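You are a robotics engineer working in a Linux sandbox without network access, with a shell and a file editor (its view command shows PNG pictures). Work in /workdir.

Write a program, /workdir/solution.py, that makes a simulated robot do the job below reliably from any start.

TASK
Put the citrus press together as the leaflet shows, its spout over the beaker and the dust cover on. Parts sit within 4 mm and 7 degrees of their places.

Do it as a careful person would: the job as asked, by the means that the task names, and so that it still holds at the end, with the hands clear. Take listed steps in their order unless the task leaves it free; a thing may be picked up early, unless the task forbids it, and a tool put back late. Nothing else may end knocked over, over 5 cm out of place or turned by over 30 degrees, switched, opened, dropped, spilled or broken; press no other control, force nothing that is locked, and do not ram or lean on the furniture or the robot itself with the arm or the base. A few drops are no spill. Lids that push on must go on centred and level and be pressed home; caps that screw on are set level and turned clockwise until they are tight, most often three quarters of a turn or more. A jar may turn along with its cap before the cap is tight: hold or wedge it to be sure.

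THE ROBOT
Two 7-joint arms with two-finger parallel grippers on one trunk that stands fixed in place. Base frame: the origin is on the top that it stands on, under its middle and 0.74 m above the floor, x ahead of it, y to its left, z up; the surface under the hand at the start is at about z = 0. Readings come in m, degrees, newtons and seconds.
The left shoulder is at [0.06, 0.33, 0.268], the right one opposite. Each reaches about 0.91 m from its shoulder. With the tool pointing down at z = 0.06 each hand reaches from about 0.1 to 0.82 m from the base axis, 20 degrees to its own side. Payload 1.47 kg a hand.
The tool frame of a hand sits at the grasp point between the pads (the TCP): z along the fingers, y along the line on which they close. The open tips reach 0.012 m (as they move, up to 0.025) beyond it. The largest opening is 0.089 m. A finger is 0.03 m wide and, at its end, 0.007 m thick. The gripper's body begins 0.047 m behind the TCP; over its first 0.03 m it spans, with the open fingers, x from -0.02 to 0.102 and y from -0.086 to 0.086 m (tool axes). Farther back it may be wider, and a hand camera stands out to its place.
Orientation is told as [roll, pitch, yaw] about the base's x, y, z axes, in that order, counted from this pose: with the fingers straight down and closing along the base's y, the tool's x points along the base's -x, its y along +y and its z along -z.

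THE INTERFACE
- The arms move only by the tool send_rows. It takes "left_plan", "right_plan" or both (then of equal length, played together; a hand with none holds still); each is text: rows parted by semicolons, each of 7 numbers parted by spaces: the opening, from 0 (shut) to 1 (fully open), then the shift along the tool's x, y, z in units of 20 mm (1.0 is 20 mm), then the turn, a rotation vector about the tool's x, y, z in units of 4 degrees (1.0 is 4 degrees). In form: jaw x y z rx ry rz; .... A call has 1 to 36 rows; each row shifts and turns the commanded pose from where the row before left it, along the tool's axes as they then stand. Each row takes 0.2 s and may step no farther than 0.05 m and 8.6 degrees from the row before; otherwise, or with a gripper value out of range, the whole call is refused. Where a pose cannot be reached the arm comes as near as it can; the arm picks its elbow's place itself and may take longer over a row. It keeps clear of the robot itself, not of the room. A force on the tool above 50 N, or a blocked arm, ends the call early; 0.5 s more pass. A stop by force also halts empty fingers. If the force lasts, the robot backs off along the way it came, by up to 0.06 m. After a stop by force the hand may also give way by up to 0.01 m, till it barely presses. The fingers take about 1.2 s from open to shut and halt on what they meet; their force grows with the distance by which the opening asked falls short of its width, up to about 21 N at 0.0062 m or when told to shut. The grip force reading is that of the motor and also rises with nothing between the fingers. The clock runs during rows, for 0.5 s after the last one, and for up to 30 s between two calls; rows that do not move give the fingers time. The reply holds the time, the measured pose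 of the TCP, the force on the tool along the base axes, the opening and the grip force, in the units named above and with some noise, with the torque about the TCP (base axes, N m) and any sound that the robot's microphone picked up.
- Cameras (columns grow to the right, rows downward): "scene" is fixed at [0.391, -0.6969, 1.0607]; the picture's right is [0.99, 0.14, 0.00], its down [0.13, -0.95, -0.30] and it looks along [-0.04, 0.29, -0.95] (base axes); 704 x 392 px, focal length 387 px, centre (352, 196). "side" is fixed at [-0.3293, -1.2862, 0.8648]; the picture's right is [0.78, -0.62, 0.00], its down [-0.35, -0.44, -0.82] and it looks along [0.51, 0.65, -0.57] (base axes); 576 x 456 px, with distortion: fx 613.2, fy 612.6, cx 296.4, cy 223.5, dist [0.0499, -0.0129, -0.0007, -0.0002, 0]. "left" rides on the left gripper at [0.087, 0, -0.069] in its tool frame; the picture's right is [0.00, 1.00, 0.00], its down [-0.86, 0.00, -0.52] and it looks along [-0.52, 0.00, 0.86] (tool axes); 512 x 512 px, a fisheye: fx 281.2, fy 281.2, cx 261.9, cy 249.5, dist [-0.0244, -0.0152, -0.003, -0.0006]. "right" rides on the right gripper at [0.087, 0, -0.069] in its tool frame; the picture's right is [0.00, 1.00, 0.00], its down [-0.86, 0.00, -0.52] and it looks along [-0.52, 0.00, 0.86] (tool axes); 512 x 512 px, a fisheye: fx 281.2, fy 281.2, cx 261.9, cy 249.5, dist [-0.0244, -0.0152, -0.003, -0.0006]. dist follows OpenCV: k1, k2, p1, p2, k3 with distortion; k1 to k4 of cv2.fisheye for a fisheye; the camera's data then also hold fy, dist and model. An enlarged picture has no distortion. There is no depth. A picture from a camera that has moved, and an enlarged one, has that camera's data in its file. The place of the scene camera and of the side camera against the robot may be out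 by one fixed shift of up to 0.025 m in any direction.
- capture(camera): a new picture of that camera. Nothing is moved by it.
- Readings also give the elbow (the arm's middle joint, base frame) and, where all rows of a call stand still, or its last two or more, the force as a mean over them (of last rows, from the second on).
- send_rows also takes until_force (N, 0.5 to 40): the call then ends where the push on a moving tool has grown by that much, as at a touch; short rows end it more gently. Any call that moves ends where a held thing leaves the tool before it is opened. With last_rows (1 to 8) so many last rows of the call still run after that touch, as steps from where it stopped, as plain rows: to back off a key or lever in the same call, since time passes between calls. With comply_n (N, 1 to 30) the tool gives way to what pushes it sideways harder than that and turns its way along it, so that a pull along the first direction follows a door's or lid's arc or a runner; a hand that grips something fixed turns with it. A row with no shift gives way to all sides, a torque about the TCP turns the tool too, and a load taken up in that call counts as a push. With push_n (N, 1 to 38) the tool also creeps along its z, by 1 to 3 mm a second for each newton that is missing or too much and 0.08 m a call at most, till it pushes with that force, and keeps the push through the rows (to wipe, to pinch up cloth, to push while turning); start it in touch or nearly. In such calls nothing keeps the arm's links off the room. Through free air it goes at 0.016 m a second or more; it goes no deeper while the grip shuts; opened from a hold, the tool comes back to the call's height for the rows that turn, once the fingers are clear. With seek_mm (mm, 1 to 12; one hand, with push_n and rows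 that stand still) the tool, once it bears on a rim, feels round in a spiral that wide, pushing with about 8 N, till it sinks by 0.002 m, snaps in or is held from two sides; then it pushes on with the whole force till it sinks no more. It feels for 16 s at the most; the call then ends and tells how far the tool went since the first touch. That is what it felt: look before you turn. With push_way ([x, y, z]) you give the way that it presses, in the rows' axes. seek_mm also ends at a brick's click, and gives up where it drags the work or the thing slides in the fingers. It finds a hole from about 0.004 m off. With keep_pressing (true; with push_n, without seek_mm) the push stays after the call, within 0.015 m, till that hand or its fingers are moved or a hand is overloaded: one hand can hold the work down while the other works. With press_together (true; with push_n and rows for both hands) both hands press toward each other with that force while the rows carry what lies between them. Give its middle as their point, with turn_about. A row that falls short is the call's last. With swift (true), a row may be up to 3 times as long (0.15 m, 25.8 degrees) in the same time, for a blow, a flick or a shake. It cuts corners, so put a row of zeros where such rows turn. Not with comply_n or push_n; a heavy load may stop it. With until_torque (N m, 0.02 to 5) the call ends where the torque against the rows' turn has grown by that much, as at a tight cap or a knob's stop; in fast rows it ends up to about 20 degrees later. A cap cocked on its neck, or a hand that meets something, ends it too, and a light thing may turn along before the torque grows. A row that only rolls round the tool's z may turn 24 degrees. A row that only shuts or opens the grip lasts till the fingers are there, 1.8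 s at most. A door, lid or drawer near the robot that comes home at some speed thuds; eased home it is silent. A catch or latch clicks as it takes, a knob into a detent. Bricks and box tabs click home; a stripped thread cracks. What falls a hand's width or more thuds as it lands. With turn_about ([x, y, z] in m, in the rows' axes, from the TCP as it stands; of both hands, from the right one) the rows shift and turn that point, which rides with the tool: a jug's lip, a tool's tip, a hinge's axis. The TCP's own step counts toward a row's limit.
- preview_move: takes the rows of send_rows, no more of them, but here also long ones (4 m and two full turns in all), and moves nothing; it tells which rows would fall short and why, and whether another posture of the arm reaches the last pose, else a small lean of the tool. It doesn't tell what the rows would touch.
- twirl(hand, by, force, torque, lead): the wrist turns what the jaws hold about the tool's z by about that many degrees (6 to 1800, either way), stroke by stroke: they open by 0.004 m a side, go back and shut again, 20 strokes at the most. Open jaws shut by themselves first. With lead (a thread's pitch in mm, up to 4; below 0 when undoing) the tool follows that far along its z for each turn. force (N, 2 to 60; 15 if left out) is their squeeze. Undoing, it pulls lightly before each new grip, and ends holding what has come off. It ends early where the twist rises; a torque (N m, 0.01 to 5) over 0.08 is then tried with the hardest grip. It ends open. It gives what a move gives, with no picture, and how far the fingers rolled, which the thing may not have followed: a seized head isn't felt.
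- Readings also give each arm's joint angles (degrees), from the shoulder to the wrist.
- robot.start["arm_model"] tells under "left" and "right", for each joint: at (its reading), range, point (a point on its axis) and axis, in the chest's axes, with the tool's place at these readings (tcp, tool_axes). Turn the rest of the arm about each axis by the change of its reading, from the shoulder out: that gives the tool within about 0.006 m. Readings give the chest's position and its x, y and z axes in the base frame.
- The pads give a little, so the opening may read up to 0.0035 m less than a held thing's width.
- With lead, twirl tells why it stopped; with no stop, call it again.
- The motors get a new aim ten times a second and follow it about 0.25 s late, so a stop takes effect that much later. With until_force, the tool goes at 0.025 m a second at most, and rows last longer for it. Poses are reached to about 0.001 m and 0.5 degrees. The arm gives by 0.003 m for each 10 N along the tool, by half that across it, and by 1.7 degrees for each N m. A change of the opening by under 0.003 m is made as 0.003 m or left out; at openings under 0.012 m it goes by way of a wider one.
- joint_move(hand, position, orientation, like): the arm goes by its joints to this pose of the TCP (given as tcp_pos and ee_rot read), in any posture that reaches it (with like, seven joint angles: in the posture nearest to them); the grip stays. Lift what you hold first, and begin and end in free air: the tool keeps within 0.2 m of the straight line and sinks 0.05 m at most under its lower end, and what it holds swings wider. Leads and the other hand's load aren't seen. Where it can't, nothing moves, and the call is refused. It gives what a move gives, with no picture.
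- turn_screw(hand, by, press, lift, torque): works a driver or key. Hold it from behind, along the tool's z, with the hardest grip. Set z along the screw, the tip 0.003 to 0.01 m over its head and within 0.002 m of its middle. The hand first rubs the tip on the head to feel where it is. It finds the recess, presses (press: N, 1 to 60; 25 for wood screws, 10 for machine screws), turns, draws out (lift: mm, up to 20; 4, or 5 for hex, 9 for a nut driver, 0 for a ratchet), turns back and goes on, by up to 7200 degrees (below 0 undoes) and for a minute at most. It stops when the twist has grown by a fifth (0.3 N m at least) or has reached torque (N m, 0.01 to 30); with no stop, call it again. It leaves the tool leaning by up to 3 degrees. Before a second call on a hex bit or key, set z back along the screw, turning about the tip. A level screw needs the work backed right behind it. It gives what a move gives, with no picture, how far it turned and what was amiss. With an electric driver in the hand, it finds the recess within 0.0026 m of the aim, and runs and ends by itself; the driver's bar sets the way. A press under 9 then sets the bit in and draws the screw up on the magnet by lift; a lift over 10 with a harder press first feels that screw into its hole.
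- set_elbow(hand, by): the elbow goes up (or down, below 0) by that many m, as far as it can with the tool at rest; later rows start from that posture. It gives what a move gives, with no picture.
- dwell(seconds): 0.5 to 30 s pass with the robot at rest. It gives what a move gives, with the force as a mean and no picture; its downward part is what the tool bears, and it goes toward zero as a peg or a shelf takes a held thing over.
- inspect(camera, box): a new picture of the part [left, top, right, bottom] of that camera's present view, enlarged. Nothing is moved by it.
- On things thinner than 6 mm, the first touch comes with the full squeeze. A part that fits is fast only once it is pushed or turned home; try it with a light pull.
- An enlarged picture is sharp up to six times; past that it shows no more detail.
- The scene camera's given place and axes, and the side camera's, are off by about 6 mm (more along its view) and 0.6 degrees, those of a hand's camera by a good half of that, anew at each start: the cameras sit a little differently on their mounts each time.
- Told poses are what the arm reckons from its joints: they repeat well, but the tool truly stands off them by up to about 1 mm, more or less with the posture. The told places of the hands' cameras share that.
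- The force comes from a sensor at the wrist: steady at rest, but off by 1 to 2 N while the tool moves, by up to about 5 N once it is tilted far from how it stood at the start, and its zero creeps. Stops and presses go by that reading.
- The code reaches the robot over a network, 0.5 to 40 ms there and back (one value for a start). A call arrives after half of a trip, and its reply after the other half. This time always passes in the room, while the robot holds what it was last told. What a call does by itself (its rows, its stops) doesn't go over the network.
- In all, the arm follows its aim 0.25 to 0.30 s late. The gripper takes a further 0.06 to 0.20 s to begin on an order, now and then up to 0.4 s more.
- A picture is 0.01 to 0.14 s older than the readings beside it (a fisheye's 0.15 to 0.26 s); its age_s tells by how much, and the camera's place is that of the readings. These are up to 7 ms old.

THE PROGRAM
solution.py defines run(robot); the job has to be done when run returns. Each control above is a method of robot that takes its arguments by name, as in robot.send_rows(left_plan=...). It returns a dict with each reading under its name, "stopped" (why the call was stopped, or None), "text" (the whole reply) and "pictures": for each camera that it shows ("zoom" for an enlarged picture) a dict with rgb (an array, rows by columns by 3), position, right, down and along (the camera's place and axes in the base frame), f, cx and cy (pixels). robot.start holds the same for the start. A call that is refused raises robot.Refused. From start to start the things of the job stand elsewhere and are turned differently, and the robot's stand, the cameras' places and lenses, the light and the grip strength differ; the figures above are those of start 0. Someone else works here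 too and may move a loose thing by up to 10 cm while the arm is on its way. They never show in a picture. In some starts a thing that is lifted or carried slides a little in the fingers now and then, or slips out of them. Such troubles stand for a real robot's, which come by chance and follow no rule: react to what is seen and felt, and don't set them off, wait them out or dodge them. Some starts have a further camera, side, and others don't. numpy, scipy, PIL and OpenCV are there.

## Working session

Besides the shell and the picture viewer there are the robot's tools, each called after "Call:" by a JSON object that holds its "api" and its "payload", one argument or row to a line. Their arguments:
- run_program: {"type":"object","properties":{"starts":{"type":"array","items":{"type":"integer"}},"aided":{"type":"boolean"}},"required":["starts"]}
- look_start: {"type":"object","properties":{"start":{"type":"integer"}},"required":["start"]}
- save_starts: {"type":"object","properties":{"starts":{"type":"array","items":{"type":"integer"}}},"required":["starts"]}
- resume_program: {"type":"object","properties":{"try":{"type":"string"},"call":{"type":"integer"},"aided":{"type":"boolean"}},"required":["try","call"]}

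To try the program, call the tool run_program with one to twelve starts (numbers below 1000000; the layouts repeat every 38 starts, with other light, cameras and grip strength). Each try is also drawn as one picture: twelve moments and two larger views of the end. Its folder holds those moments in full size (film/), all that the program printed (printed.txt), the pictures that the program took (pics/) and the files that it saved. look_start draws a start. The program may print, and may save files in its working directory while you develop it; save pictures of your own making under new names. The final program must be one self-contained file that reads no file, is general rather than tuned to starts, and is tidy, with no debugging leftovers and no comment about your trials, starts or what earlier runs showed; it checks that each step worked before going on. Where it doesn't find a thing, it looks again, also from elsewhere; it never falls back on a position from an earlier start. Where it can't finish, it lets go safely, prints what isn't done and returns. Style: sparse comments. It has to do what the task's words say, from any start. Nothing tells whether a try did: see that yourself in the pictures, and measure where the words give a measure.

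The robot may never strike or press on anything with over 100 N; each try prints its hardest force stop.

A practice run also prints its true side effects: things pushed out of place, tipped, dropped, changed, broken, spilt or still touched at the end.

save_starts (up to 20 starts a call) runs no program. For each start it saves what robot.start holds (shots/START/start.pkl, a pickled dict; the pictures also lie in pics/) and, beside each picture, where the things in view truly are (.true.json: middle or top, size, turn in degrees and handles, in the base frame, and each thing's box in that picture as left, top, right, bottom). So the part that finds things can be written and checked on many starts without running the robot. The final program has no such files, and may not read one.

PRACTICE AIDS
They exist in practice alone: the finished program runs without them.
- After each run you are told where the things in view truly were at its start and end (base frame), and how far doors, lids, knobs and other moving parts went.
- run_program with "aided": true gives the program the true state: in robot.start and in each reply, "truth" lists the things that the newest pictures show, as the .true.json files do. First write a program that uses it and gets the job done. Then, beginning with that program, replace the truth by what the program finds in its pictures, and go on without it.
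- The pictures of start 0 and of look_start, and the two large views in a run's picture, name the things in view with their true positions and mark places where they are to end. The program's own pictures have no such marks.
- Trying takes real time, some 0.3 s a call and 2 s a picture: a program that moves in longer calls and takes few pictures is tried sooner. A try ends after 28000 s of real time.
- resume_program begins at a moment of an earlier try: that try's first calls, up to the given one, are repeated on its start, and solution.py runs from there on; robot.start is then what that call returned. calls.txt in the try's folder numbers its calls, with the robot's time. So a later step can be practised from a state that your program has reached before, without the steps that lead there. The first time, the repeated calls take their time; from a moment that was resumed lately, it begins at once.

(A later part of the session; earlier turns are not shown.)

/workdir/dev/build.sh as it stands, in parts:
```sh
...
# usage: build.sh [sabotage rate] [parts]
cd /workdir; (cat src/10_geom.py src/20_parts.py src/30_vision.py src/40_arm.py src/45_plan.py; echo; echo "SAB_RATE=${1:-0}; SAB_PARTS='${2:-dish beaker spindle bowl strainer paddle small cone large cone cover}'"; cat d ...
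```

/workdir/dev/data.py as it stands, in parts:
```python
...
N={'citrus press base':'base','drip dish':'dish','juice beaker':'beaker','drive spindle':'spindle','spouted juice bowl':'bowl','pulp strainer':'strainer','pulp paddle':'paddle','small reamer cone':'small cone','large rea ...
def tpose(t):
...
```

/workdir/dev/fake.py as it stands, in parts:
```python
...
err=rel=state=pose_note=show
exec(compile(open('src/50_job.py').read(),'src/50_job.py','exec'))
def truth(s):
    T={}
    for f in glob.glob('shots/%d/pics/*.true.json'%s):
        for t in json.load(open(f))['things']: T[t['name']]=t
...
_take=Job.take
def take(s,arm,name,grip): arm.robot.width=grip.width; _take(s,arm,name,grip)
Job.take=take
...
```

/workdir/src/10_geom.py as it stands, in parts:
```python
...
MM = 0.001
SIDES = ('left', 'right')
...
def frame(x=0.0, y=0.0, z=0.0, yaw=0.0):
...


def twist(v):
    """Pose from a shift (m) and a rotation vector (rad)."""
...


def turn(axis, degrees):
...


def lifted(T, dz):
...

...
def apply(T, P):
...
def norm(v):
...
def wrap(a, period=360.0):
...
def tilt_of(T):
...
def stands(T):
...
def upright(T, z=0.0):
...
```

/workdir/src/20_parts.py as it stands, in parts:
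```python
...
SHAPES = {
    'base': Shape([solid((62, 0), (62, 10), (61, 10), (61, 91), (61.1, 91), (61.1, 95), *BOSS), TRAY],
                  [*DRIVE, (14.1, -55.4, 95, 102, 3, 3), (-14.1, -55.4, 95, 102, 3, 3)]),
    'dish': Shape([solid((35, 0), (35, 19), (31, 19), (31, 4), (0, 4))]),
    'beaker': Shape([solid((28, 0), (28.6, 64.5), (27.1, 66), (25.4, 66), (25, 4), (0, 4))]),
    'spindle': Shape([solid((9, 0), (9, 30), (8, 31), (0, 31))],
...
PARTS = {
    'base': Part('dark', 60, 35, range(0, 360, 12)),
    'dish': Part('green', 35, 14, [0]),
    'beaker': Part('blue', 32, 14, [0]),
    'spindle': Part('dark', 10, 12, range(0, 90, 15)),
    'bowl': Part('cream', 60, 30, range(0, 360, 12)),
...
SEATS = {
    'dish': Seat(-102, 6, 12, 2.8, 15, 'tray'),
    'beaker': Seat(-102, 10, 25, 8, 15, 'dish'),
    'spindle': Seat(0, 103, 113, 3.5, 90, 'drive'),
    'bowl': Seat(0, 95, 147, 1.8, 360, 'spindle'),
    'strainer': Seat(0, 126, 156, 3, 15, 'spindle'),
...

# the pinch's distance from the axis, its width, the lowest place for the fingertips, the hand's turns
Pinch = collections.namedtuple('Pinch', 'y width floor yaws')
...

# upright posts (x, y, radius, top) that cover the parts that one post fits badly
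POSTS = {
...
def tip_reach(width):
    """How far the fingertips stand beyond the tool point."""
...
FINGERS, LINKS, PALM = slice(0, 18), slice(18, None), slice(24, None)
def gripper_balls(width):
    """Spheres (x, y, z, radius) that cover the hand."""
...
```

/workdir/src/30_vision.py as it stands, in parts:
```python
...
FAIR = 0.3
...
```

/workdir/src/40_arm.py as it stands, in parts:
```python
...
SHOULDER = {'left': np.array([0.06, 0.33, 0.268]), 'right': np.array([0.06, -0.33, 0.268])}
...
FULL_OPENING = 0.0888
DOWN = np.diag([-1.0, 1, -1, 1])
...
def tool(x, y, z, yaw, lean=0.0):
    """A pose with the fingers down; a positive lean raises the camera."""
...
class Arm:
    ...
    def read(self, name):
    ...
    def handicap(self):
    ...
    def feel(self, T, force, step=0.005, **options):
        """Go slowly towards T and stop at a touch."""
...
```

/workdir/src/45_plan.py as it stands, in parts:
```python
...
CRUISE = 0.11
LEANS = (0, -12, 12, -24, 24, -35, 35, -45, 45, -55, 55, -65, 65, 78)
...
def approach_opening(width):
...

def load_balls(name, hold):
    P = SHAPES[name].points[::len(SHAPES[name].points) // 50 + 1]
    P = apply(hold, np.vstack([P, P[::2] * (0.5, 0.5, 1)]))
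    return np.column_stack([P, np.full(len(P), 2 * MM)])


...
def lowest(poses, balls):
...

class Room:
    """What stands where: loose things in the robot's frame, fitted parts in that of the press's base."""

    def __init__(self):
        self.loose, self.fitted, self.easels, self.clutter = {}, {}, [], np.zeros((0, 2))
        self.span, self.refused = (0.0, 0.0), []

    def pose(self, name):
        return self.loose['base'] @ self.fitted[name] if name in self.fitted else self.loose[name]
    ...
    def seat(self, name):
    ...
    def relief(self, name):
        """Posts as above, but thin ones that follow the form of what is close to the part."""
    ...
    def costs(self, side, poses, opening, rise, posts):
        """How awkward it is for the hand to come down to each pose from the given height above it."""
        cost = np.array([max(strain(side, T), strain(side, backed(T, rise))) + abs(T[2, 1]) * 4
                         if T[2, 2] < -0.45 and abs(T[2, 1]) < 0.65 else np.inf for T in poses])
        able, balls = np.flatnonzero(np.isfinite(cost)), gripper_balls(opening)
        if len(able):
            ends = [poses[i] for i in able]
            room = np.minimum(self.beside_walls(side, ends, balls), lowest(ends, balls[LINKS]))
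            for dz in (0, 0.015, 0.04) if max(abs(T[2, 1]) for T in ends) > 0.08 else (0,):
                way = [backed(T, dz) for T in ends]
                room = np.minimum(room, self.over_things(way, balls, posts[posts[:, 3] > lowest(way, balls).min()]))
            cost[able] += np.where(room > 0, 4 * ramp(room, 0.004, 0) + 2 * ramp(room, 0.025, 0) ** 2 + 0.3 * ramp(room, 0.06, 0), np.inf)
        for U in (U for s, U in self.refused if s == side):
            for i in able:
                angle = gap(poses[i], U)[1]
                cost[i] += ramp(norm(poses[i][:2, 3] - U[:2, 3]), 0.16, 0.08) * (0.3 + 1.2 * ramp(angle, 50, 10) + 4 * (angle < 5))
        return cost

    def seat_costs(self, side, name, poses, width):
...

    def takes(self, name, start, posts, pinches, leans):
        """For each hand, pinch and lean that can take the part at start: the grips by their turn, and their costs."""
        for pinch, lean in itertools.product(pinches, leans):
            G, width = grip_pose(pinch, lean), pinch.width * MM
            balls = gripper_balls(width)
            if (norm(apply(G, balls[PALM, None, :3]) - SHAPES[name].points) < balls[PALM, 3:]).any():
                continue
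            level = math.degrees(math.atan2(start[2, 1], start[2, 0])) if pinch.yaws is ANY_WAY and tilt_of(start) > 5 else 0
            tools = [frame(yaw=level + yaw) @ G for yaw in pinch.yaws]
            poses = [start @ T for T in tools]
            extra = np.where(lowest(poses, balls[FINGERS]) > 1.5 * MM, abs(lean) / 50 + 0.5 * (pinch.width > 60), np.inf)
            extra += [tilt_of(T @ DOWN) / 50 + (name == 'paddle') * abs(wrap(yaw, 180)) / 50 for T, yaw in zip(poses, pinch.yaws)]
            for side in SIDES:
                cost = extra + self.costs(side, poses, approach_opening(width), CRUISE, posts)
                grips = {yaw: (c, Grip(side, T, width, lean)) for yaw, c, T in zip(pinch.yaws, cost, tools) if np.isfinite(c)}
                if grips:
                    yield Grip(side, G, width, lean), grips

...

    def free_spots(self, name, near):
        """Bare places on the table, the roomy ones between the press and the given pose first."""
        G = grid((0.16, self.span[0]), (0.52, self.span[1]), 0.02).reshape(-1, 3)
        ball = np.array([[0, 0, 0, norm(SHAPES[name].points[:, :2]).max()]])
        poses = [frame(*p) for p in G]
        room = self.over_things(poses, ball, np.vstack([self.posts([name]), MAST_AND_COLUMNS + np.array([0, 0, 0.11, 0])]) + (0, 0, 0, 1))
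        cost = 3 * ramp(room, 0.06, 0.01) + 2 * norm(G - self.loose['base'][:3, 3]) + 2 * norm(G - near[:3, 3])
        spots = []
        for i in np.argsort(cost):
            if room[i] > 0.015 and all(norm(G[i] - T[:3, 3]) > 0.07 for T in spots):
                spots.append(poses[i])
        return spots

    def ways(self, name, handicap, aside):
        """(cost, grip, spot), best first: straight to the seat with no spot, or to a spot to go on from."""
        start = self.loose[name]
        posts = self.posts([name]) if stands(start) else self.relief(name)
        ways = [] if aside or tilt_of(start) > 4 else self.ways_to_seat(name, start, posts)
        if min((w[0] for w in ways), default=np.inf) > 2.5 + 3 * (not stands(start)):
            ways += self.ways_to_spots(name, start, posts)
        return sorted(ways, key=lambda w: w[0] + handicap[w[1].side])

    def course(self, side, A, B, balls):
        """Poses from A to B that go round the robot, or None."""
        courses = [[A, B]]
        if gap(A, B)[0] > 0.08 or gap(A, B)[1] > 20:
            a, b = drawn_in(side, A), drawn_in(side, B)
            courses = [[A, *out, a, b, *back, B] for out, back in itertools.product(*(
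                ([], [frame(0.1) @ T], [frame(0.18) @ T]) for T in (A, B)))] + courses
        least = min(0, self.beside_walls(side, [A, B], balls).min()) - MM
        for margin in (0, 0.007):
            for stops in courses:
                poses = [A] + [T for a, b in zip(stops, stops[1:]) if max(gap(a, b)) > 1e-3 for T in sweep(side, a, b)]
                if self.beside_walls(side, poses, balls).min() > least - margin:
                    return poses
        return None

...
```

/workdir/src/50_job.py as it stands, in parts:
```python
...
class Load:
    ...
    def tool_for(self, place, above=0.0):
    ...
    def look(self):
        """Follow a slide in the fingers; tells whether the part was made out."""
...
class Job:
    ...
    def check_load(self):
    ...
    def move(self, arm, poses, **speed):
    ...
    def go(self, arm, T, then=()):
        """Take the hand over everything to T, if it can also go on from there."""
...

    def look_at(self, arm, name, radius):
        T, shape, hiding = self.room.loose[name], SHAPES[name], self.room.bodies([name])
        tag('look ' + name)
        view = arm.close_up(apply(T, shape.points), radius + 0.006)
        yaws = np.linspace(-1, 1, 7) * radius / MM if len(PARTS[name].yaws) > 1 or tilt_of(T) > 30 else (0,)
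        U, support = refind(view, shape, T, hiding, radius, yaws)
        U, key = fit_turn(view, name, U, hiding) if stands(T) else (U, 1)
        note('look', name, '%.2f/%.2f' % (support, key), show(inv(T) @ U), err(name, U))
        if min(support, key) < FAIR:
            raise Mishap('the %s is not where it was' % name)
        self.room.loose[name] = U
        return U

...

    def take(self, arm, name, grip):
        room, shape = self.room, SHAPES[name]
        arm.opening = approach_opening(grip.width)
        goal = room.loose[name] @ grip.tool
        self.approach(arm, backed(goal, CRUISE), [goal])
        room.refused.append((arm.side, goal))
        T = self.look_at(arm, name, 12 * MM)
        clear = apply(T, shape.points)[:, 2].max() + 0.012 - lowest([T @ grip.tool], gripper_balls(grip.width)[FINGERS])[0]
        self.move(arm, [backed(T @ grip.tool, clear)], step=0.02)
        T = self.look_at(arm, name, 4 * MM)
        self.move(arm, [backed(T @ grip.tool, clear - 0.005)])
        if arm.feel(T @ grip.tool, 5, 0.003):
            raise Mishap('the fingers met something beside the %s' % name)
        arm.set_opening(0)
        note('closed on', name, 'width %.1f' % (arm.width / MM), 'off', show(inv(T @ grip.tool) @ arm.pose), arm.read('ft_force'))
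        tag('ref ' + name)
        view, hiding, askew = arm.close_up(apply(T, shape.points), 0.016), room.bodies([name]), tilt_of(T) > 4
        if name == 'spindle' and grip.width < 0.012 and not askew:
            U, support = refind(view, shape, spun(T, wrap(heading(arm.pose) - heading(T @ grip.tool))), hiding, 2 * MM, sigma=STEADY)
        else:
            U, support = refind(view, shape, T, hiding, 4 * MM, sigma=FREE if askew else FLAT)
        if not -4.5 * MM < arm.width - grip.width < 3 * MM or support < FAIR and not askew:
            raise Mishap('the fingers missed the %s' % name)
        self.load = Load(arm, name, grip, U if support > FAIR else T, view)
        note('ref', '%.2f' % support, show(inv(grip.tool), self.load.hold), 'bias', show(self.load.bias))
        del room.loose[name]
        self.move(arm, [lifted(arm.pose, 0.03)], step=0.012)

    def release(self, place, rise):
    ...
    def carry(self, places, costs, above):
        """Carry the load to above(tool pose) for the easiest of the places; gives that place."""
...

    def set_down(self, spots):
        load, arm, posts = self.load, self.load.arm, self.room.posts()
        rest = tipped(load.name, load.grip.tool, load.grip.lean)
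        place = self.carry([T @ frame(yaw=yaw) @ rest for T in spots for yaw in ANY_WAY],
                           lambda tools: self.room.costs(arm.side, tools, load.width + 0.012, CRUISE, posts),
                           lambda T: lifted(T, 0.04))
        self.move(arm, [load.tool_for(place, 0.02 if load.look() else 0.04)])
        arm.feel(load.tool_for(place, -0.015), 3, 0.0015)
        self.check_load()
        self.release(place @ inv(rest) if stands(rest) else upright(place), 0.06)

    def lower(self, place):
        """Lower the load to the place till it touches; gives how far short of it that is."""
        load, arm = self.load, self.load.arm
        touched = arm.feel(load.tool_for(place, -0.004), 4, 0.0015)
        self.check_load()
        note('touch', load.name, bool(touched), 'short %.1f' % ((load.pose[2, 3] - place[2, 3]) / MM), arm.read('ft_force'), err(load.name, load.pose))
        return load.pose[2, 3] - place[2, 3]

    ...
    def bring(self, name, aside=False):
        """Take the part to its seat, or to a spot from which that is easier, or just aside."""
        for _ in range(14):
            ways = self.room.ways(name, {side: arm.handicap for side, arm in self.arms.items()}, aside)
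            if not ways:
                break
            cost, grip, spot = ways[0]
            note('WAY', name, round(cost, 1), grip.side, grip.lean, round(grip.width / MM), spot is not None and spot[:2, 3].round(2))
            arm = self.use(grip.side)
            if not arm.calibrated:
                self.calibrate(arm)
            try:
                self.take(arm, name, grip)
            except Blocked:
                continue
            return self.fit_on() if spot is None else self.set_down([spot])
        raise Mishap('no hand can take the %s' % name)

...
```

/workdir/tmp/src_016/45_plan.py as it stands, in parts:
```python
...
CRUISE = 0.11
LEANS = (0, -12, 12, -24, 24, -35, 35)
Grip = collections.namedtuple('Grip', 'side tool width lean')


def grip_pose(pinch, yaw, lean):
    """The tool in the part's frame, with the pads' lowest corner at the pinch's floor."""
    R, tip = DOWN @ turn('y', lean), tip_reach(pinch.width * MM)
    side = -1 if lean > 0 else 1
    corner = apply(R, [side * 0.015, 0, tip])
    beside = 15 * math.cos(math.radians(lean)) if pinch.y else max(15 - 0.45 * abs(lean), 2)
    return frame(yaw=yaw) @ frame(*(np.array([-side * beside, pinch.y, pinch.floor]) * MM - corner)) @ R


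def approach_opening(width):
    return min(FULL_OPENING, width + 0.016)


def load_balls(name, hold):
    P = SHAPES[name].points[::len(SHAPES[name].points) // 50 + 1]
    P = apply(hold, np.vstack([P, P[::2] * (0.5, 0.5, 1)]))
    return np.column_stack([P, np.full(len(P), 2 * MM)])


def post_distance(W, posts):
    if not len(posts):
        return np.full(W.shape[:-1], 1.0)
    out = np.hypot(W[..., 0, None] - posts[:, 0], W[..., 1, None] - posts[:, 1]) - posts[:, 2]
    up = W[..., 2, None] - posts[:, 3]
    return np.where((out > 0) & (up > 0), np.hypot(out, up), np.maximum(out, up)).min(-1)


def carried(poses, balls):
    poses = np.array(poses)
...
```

```bash
cd /workdir && sed -i 's/if T\[2, 2\] < -0.45 and/if T[2, 2] < -0.3 and/' src/45_plan.py && cat > dev/e11.py <<'E'
import sys
sys.argv=sys.argv[:1]
exec(open('dev/fake.py').read().split("if __name__")[0])
rows=[]
for k in range(20):
    tr=truth(k); P={N[n]:tpose(t) for n,t in tr.items() if n in N}
    for n,T in P.items():
        for s in SIDES:
            r=norm(T[:2,3]-SHOULDER[s][:2])
            if r<0.16: rows.append((round(r,3),k,n,s))
print(sorted(rows))
R=Room(); R.span=(-0.6,0.1)
for name,tilt in (('beaker',90),('spindle',90),('small cone',114),('large cone',112),('large cone',100),('dish',180),('dish',90),('paddle',90),('cover',80)):
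    for yaw in (0,90,180):
        R.loose={'base':frame(0.43,0.1,0,-90)}
        T=frame(0.38,-0.35,0,yaw)@turn('y',tilt); R.loose[name]=T=lifted(T,-apply(T,SHAPES[name].points)[:,2].min())
        W=R.ways(name,{'left':0,'right':0},False)
        b={}
        for c,g,s in W: b.setdefault(g.lean,round(c,1))
        print(name,tilt,yaw,{k:float(v) for k,v in b.items()})
E
python3 dev/e11.py
```

```text
[(np.float64(0.101), 11, 'spindle', 'right'), (np.float64(0.109), 0, 'small cone', 'right'), (np.float64(0.114), 16, 'dish', 'right'), (np.float64(0.123), 2, 'large cone', 'right'), (np.float64(0.141), 13, 'paddle', 'right'), (np.float64(0.144), 18, 'spindle', 'left'), (np.float64(0.145), 3, 'small cone', 'right'), (np.float64(0.148), 2, 'strainer', 'left'), (np.float64(0.148), 8, 'dish', 'left'), (np.float64(0.149), 5, 'spindle', 'left'), (np.float64(0.149), 14, 'small cone', 'right'), (np.float64(0.15), 10, 'small cone', 'right')]
beaker 90 0 {65: 3.7, 55: 3.8, 78: 3.8, 45: 5.1}
beaker 90 90 {65: 3.8, -45: 3.9, 55: 3.9, 78: 3.9, -55: 3.9, -35: 4.0, -65: 4.0, 45: 5.2, -24: 9.5}
beaker 90 180 {-65: 6.6, 78: 7.9}
spindle 90 0 {55: 3.6, 65: 3.7, 45: 5.0}
spindle 90 90 {55: 3.7, -45: 3.7, 65: 3.7, -55: 3.8, 45: 5.1, -65: 8.1}
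spindle 90 180 {}
small cone 114 0 {}
small cone 114 90 {-65: 4.4}
small cone 114 180 {}
large cone 112 0 {78: 4.2, 65: 8.6}
large cone 112 90 {-65: 4.3, 78: 4.3, -55: 4.4, 65: 8.7}
large cone 112 180 {}
large cone 100 0 {78: 3.9, 65: 4.0, 55: 5.2}
large cone 100 90 {78: 4.0, -65: 4.0, -55: 4.0, 65: 4.0, -45: 4.1, 55: 5.2, -35: 8.4}
large cone 100 180 {78: 5.6, -65: 6.4}
dish 180 0 {}
dish 180 90 {}
dish 180 180 {}
dish 90 0 {78: 4.1, 65: 4.2, 55: 4.3, 45: 4.4, 35: 6.3, -65: 8.0}
dish 90 90 {-65: 4.2, 78: 4.2, -55: 4.2, 65: 4.3, -45: 4.3, 55: 4.3, -35: 4.4, 45: 4.5, -24: 4.6, 35: 6.4}
dish 90 180 {-65: 5.4, 78: 5.4, 65: 5.8, -55: 6.7, -45: 6.9, 55: 7.0, 45: 8.1, -35: 8.3}
paddle 90 0 {78: 3.7, 65: 3.7, 55: 3.8, 45: 3.9, 35: 8.2}
paddle 90 90 {-55: 3.7, 78: 3.8, -65: 3.8, 65: 3.8, -45: 3.8, 55: 3.9, -35: 4.0, 45: 4.0, -24: 4.1, 35: 8.3}
paddle 90 180 {-65: 4.9, 78: 5.8, 65: 6.3, -55: 6.8, 55: 7.3, -45: 8.0}
cover 80 0 {78: 3.1, 65: 3.1, 55: 3.1, 45: 3.2, 35: 8.0}
cover 80 90 {78: 3.2, 55: 3.2, 45: 3.2, 65: 3.2, -24: 3.2, -65: 3.2, -55: 3.2, -45: 3.2, -35: 3.2, 35: 3.2, -12: 3.2, 24: 3.3, 12: 5.1}
cover 80 180 {-65: 5.6}
```

```bash
cd /workdir && python3 - <<'E'
def sub(f,a,b,n=1):
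    s=open(f).read(); assert s.count(a)>=1,(f,a); assert n!=1 or s.count(a)==1,(f,a,s.count(a)); open(f,'w').write(s.replace(a,b))
def cut(f,a,b,new):
    s=open(f).read(); i=s.index(a); j=s.index(b,i); open(f,'w').write(s[:i]+new+s[j:])
f='src/20_parts.py'
cut(f,"# the pinch's distance","# upright posts",'''# the pinch's distance from the axis, its width, the lowest place for the fingertips, the hand's turns, and how much
# wider the fingers come down
Pinch = collections.namedtuple('Pinch', 'y width floor yaws spread', defaults=[16])
ANY_WAY = range(0, 360, 15)
PINCHES = {
    'dish': [Pinch(31.1, 7.9, 8, ANY_WAY), Pinch(-31.1, 7.9, 8, ANY_WAY), Pinch(0, 70, 8, ANY_WAY)],
    'beaker': [Pinch(0, 57, 42, ANY_WAY)],
    'spindle': [Pinch(0, 10, 33.5, range(0, 360, 90))],
    'bowl': [Pinch(0, 29, 16, range(30, 151, 15))],
    'strainer': [Pinch(52.9, 6.2, 16.5, ANY_WAY), Pinch(-52.9, 6.2, 16.5, ANY_WAY)],
    'paddle': [Pinch(0, 26, 2, (0, 15, 30, 150, 165, 180, 195, 210, 330, 345))],
    'small cone': [Pinch(0, 40, 4.5, ANY_WAY)],
    'large cone': [Pinch(0, 57, 2, ANY_WAY)],
    'cover': [Pinch(0, 25.6, 69, ANY_WAY)],
}
# good enough only for moving a part to another spot
SPARE_PINCHES = {
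    'spindle': [Pinch(0, 18, 2, ANY_WAY)],
    'bowl': [Pinch(0, 29, 16, ANY_WAY)],
    'paddle': [Pinch(0, 26, 2, (45, 58, 122, 135, 225, 238, 302, 315), 62)],
}
# For a part that has fallen over: the height and width of its waist, and how far it may be tipped when it is let go.
Waist = collections.namedtuple('Waist', 'z width tip')
WAISTS = {
    'dish': Waist(8, 70, 45),
    'beaker': Waist(48, 57, 10),
    'spindle': Waist(20, 18, 5),
    'small cone': Waist(1.5, 48, 35),
    'large cone': Waist(7, 57, 35),
    'cover': Waist(78, 25.6, 15),
}

''')
f='src/45_plan.py'
cut(f,"LEANS = ","def load_balls",'''LEANS = (0, -12, 12, -24, 24, -35, 35)
Grip = collections.namedtuple('Grip', 'side tool width opening lean')


def grips_from_above(pinches, leans):
    """(grip, turns): the tool in the part's frame, with the pads' lowest corner at the pinch's floor."""
    for pinch, lean in itertools.product(pinches, leans):
        R, side, width = DOWN @ turn('y', lean), -1 if lean > 0 else 1, pinch.width * MM
        beside = 15 * math.cos(math.radians(lean)) if pinch.y else max(15 - 0.45 * abs(lean), 2)
        shift = np.array([-side * beside, pinch.y, pinch.floor]) * MM - apply(R, [side * 0.015, 0, tip_reach(width)])
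        yield Grip(None, frame(*shift) @ R, width, min(FULL_OPENING, width + pinch.spread * MM), lean), pinch.yaws


def grips_from_side(waist, leans):
    """The same, with the waist somewhere near the end of the pads."""
    width = waist.width * MM
    for lean, offset, depth in itertools.product(leans, (-8, 0, 8), (4, 8)):
        G = frame(z=waist.z * MM) @ DOWN @ turn('y', lean) @ frame(offset * MM, 0, depth * MM - tip_reach(width))
        yield Grip(None, G, width, width + 0.016, lean), ANY_WAY


def grounded(name, T):
    return lifted(T, -apply(T, SHAPES[name].points)[:, 2].min())


def tipped(name, grip):
    """The part on the table, tipped about the pinch so that a steeply leaning hand stays clear."""
    tip = np.clip(grip.lean - np.clip(grip.lean, -35, 40), *np.array([-1, 1]) * WAISTS[name].tip) if name in WAISTS else 0
    return grounded(name, twist([0, 0, 0, *(-math.radians(tip) * grip.tool[:3, 1])])) if tip else np.eye(4)


''')
cut(f,"    def takes(","    def free_spots(",'''    def takes(self, name, start, posts, kinds):
        """For each hand and kind of grip that can take the part at start: its grips by their turn, with their costs."""
        for kind, yaws in kinds:
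            balls = gripper_balls(kind.width)
            if (norm(apply(kind.tool, balls[PALM, None, :3]) - SHAPES[name].points) < balls[PALM, 3:]).any():
                continue
            level = math.degrees(math.atan2(start[2, 1], start[2, 0])) if yaws is ANY_WAY and tilt_of(start) > 5 else 0
            tools = [frame(yaw=level + yaw) @ kind.tool for yaw in yaws]
            poses = [start @ T for T in tools]
            extra = abs(kind.lean) / 50 + 0.5 * (kind.opening > 0.08) + np.array([tilt_of(T @ DOWN) / 50 for T in poses])
            extra += np.where(lowest(poses, balls[FINGERS]) > 1.5 * MM, (name == 'paddle') * abs(wrap(np.array(yaws), 180)) / 50, np.inf)
            for side in SIDES if np.isfinite(extra).any() else ():
                cost = extra + self.costs(side, poses, kind.opening, CRUISE, posts)
                grips = {yaw: (c, kind._replace(side=side, tool=T)) for yaw, c, T in zip(yaws, cost, tools) if np.isfinite(c)}
                if grips:
                    yield kind._replace(side=side), grips

    def put_costs(self, grip, places, posts):
        poses = [T @ grip.tool for T in places]
        clear = lowest(poses, gripper_balls(grip.width)[FINGERS]) > MM
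        return np.where(clear, self.costs(grip.side, poses, grip.width + 0.012, CRUISE, posts), np.inf)

    def ways_to_seat(self, name, start, posts):
        period = SEATS[name].period // 15
        for kind, grips in self.takes(name, start, posts, grips_from_above(PINCHES[name], LEANS[:3])):
            put = self.seat_costs(kind.side, name, [self.seat(name) @ frame(yaw=a) @ kind.tool for a in ANY_WAY], kind.width)
            yield from ((cost + put[yaw // 15 % period::period].min(), grip, None) for yaw, (cost, grip) in grips.items())

    def ways_to_stand(self, name, start, posts, spots):
        """Ways to stand the part on one of the (cost, spot) places."""
        others = self.posts([name])
        kinds = [*grips_from_above(PINCHES[name] + SPARE_PINCHES.get(name, []), LEANS)] if tilt_of(start) < 80 else []
        if name in WAISTS and tilt_of(start) > 45:
            kinds += grips_from_side(WAISTS[name], (-75, -65, -55, -45, 45, 55, 65, 75, 85))
        for kind, grips in self.takes(name, start, posts, kinds):
            rest = tipped(name, kind)
            put, spot = min(((self.put_costs(kind, [spot @ frame(yaw=a) @ rest for a in ANY_WAY], others).min() + further, spot)
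                             for further, spot in spots), key=lambda p: p[0], default=(np.inf, None))
            yield from ((cost + put + 1.5, grip, spot) for cost, grip in grips.values())

    def ways_to_lay(self, name, start, posts, spots):
        """Ways to lay a fallen part down again, turned so that it can be stood up from there."""
        others, lying = self.posts([name]), grounded(name, frame(*-apply(start, SHAPES[name].middle)) @ start)
        places = [spot @ frame(yaw=yaw) @ lying for _, spot in spots[:4] for yaw in range(0, 360, 60)]
        onward = np.array([min((w[0] for w in self.ways_to_stand(name, T, others, spots[:1])), default=np.inf) for T in places])
        leans = np.round(tilt_of(start) + np.array([-24, 0, 24]))
        for _, grips in self.takes(name, start, posts, grips_from_side(WAISTS[name], [*leans, *-leans])):
            cost, grip = min(grips.values(), key=lambda g: g[0])
            put = self.put_costs(grip, places, others) + onward
            yield cost + put.min(), grip, places[np.argmin(put)]

''')
cut(f,"    def ways(self","    def course(",'''    def ways(self, name, handicap, aside):
        """(cost, grip, place), best first: straight to the seat with no place, or to a place to go on from."""
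        start, others = self.loose[name], self.posts([name])
        posts = others if stands(start) else self.relief(name)
        ways = [] if aside or tilt_of(start) > 4 else [*self.ways_to_seat(name, start, posts)]
        if cheapest(ways) > 2.5 + 3 * (not stands(start)):
            spots = [(min(cheapest(self.ways_to_seat(name, T, others)), 6), T) for T in self.free_spots(name, start)[:6]]
            ways += self.ways_to_stand(name, start, posts, spots)
            if cheapest(ways) > 8 and name in WAISTS and tilt_of(start) > 60:
                ways += self.ways_to_lay(name, start, posts, spots)
        return sorted((w for w in ways if np.isfinite(w[0])), key=lambda w: w[0] + handicap[w[1].side])

''')
sub(f,"min((w[0] for w in self.ways_to_stand(name, T, others, spots[:1])), default=np.inf)","cheapest(self.ways_to_stand(name, T, others, spots[:1]))")
sub(f,"class Room:",'''def cheapest(ways):
    return min((way[0] for way in ways), default=np.inf)


class Room:''')
f='src/50_job.py'
sub(f,"arm.opening = approach_opening(grip.width)","arm.opening = grip.opening")
cut(f,"    def set_down(","    def lower(",'''    def set_down(self, spots):
        """Stand the load on one of the spots, or lay it there if that is how they are given."""
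        load, arm, posts = self.load, self.load.arm, self.room.posts()
        standing = all(stands(T) for T in spots)
        place = self.carry([T @ frame(yaw=yaw) @ tipped(load.name, load.grip) for T in spots for yaw in ANY_WAY] if standing else spots,
                           lambda tools: self.room.costs(arm.side, tools, load.width + 0.012, CRUISE, posts),
                           lambda T: lifted(T, 0.04))
        self.move(arm, [load.tool_for(place, 0.02 if load.look() else 0.04)])
        arm.feel(load.tool_for(place, -0.015), 3, 0.0015)
        self.check_load()
        self.release(upright(place) if standing else place, 0.06)

''')
sub(f,"self.take(arm, name, grip)\n            except","self.take(arm, name, grip, spot is None)\n            except")
sub(f,"def take(self, arm, name, grip):","def take(self, arm, name, grip, exactly):")
sub(f,"or support < FAIR and not askew:","or support < FAIR and exactly:")
sub(f,"""        yaws = np.linspace(-1, 1, 7) * radius / MM if len(PARTS[name].yaws) > 1 or tilt_of(T) > 30 else (0,)
""","""        yaws = np.arange(-1, 1.01, 1.5 * MM / radius) * 2.6 * radius / MM if len(PARTS[name].yaws) > 1 or tilt_of(T) > 30 else (0,)
""")
sub(f,"np.arange(-1, 1.01, 1.5 * MM / radius) * 2.6 * radius / MM if","range(-swing, swing + 1, 3) if")
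sub(f,"def look_at(self, arm, name, radius):","def look_at(self, arm, name, radius, swing):")
sub(f,"self.look_at(arm, name, 12 * MM)","self.look_at(arm, name, 12 * MM, 30)")
sub(f,"self.look_at(arm, name, 4 * MM)","self.look_at(arm, name, 4 * MM, 3)")
sub('dev/fake.py',"def take(s,arm,name,grip): arm.robot.width=grip.width; _take(s,arm,name,grip)","def take(s,arm,name,grip,*a): arm.robot.width=grip.width; _take(s,arm,name,grip,*a)")
sub('dev/e11.py',"W=R.ways(","t0=time.time(); W=R.ways(")
sub('dev/e11.py',"b.setdefault(g.lean,round(c,1))","b.setdefault(('%d' if s is None or stands(s) else 'lay%d')%g.lean,round(c,1))")
sub('dev/e11.py',"print(name,tilt,yaw,","print(name,tilt,yaw,'%.0fs'%(time.time()-t0),")
sub('dev/e11.py',"print(sorted(rows))","")
E
python3 dev/e11.py; python3 dev/fake.py 33 53 73 93 94 11 | cut -c1-170
```

```text
beaker 90 0 1s {'65': 3.7, '55': 3.8, '75': 3.8, '45': 4.1}
beaker 90 90 3s {'65': 3.8, '-45': 3.8, '55': 3.9, '75': 3.9, '-55': 3.9, '-65': 4.1, '45': 4.2}
beaker 90 180 1s {'75': 6.0, '-65': 7.0, '-55': 7.1, '65': 7.7, '-45': 7.8}
spindle 90 0 0s {'55': 3.9, '45': 9.8}
spindle 90 90 1s {'55': 4.0, '-45': 4.4, '45': 9.9}
spindle 90 180 3s {'lay-90': 6.2, 'lay-66': 7.2, 'lay-114': 7.2, 'lay90': 9.5}
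small cone 114 0 1s {'85': 4.3, '75': 4.4}
small cone 114 90 2s {'85': 4.4, '-65': 4.4, '75': 4.5, '-75': 4.8, '-55': 5.2}
small cone 114 180 1s {'85': 6.1, '-75': 7.3}
large cone 112 0 1s {'85': 4.1, '75': 4.2, '65': 4.8}
large cone 112 90 2s {'85': 4.2, '-65': 4.3, '75': 4.3, '-75': 4.4, '-55': 4.4, '65': 4.9, '-45': 5.8}
large cone 112 180 1s {'85': 5.8, '-65': 6.6, '-75': 6.6, '75': 6.9, '-55': 7.8, '65': 8.0}
large cone 100 0 1s {'85': 3.8, '75': 3.8, '65': 3.9, '55': 4.6, '-75': 8.0}
large cone 100 90 3s {'75': 3.9, '85': 3.9, '-65': 4.0, '65': 4.0, '-55': 4.0, '-75': 4.2, '-45': 4.2, '55': 4.7}
large cone 100 180 2s {'-75': 5.1, '-65': 5.5, '75': 5.6, '85': 5.7, '65': 6.7, '-55': 6.8, '55': 7.6}
dish 180 0 2s {}
dish 180 90 2s {}
dish 180 180 2s {}
dish 90 0 2s {'85': 4.6, '75': 4.6, '65': 4.7, '55': 4.8, '45': 5.6, '-75': 8.3, '-65': 8.7}
dish 90 90 4s {'85': 4.7, '75': 4.7, '65': 4.7, '-75': 4.8, '-55': 4.8, '55': 4.9, '-65': 4.9, '-45': 5.0, '45': 5.7}
dish 90 180 3s {'-75': 5.0, '-65': 5.7, '-55': 6.4, '75': 6.4, '65': 6.5, '85': 6.7, '55': 7.5, '-45': 8.6}
paddle 90 0 0s {}
paddle 90 90 0s {}
paddle 90 180 0s {}
cover 80 0 2s {'55': 3.1, '75': 3.1, '65': 3.1, '45': 3.1, '85': 3.3, '-75': 7.1}
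cover 80 90 3s {'45': 3.2, '55': 3.2, '75': 3.2, '65': 3.2, '-65': 3.2, '-55': 3.2, '-45': 3.2, '-75': 3.4, '85': 3.4}
cover 80 180 1s {'-75': 3.8, '-65': 4.5, '85': 5.8, '-55': 6.8, '75': 7.7}
33 FAIL 4s 712 di:R0.6 be:R0.2 sp:R2.8/-12 bo:R0.1 st:R0.1
     MISHAP no hand can take the paddle 
     MISHAP no hand can take the paddle 
     MISHAP no hand can take the paddle 
     MISHAP no hand can take the paddle 
     MISHAP no hand can take the paddle 
53 FAIL 3s 698 di:R0.7 be:R0.2 sp:R0.4 bo:R0.2 st:R0.1
     MISHAP no hand can take the paddle 
     MISHAP no hand can take the paddle 
     MISHAP no hand can take the paddle 
     MISHAP no hand can take the paddle 
     MISHAP no hand can take the paddle 
73 ok 2s 1308 di:R0.6 be:R0.2 sp:R1.9 bo:R0.1 st:R0.1 pa:R6.4/-35> pa:R0.4 sm:R0.2 la:R0.2 co:R0.8/-12
93 FAIL 3s 701 di:R0.7 be:R0.3 sp:R0.3 bo:R0.2 st:R0.1
     MISHAP no hand can take the paddle 
     MISHAP no hand can take the paddle 
     MISHAP no hand can take the paddle 
     MISHAP no hand can take the paddle 
     MISHAP no hand can take the paddle 
94 ok 2s 1396 di:L0.7 be:R0.3 sp:R0.2 bo:R0.4 st:R0.1 pa:R4.5/-12> pa:R0.3 sm:R1.3/-12 la:R0.2 co:R0.0
11 ok 2s 1392 di:R0.7 be:L0.5 sp:R4.2/-35> sp:R0.1 bo:R0.9/12 st:R0.2 pa:R0.3 sm:R0.2 la:R1.4/-12 co:R0.0
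```

```bash
cd /workdir && ls && ls src dev runs tmp | head -150 && cat dev/build.sh && wc -l src/*
```

```text
__pycache__
dev
pics
runs
shots
solution.py
src
start0
tmp
dev:
build.sh
data.py
e1.py
e10.py
e11.py
e2.py
e3.py
e4.py
e5.py
e6.py
e7.py
e8.py
e9.py
fake.py
fake2.py
hook.py
lay.py
lib0.py
measure.py
mont.py
pk2png.py
probe_reach.py
shapes0.py
sum.py
t_cal.py
t_detect.py
t_easel.py
t_plan.py
t_tray.py
unproj.py

runs:
002_start0
003_start0
004_start12
005_start18
006_start9
007_start0
007_start5
008_start38
008_start39
008_start40
008_start41
008_start42
008_start43
008_start44
008_start45
008_start46
008_start47
009_start4
010_start5
011_start4
012_start4
012_start6
013_start4
013_start6
014_start13
015_start0
015_start11
015_start13
015_start16
015_start2
015_start5
015_start7
015_start8
016_start0
016_start11
016_start13
016_start16
016_start4
016_start6
017_start0

src:
10_geom.py
20_parts.py
30_vision.py
40_arm.py
45_plan.py
50_job.py

tmp:
a.png
b.png
f1.txt
f2.txt
fit_ba.png
fit_be.png
fit_bo.png
fit_cg.png
fit_di.png
fit_lc.png
fit_pa.png
fit_sc.png
fit_sp.png
fit_st.png
m.png
m2.png
m3.png
m4.png
o1
o2
probe.py
reach.json
sc0.png
sc1.png
sc2.png
sol_016.py
src_016
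t.py
#!/bin/bash
# usage: build.sh [sabotage rate] [parts]
cd /workdir; (cat src/10_geom.py src/20_parts.py src/30_vision.py src/40_arm.py src/45_plan.py; echo; echo "SAB_RATE=${1:-0}; SAB_PARTS='${2:-dish beaker spindle bowl strainer paddle small cone large cone cover}'"; cat dev/hook.py src/5*.py) > solution.py; python -m py_compile solution.py && python -m pyflakes solution.py 2>/dev/null; wc -l solution.py
  328 src/10_geom.py
  143 src/20_parts.py
  387 src/30_vision.py
  193 src/40_arm.py
  261 src/45_plan.py
  569 src/50_job.py
 1881 total
```

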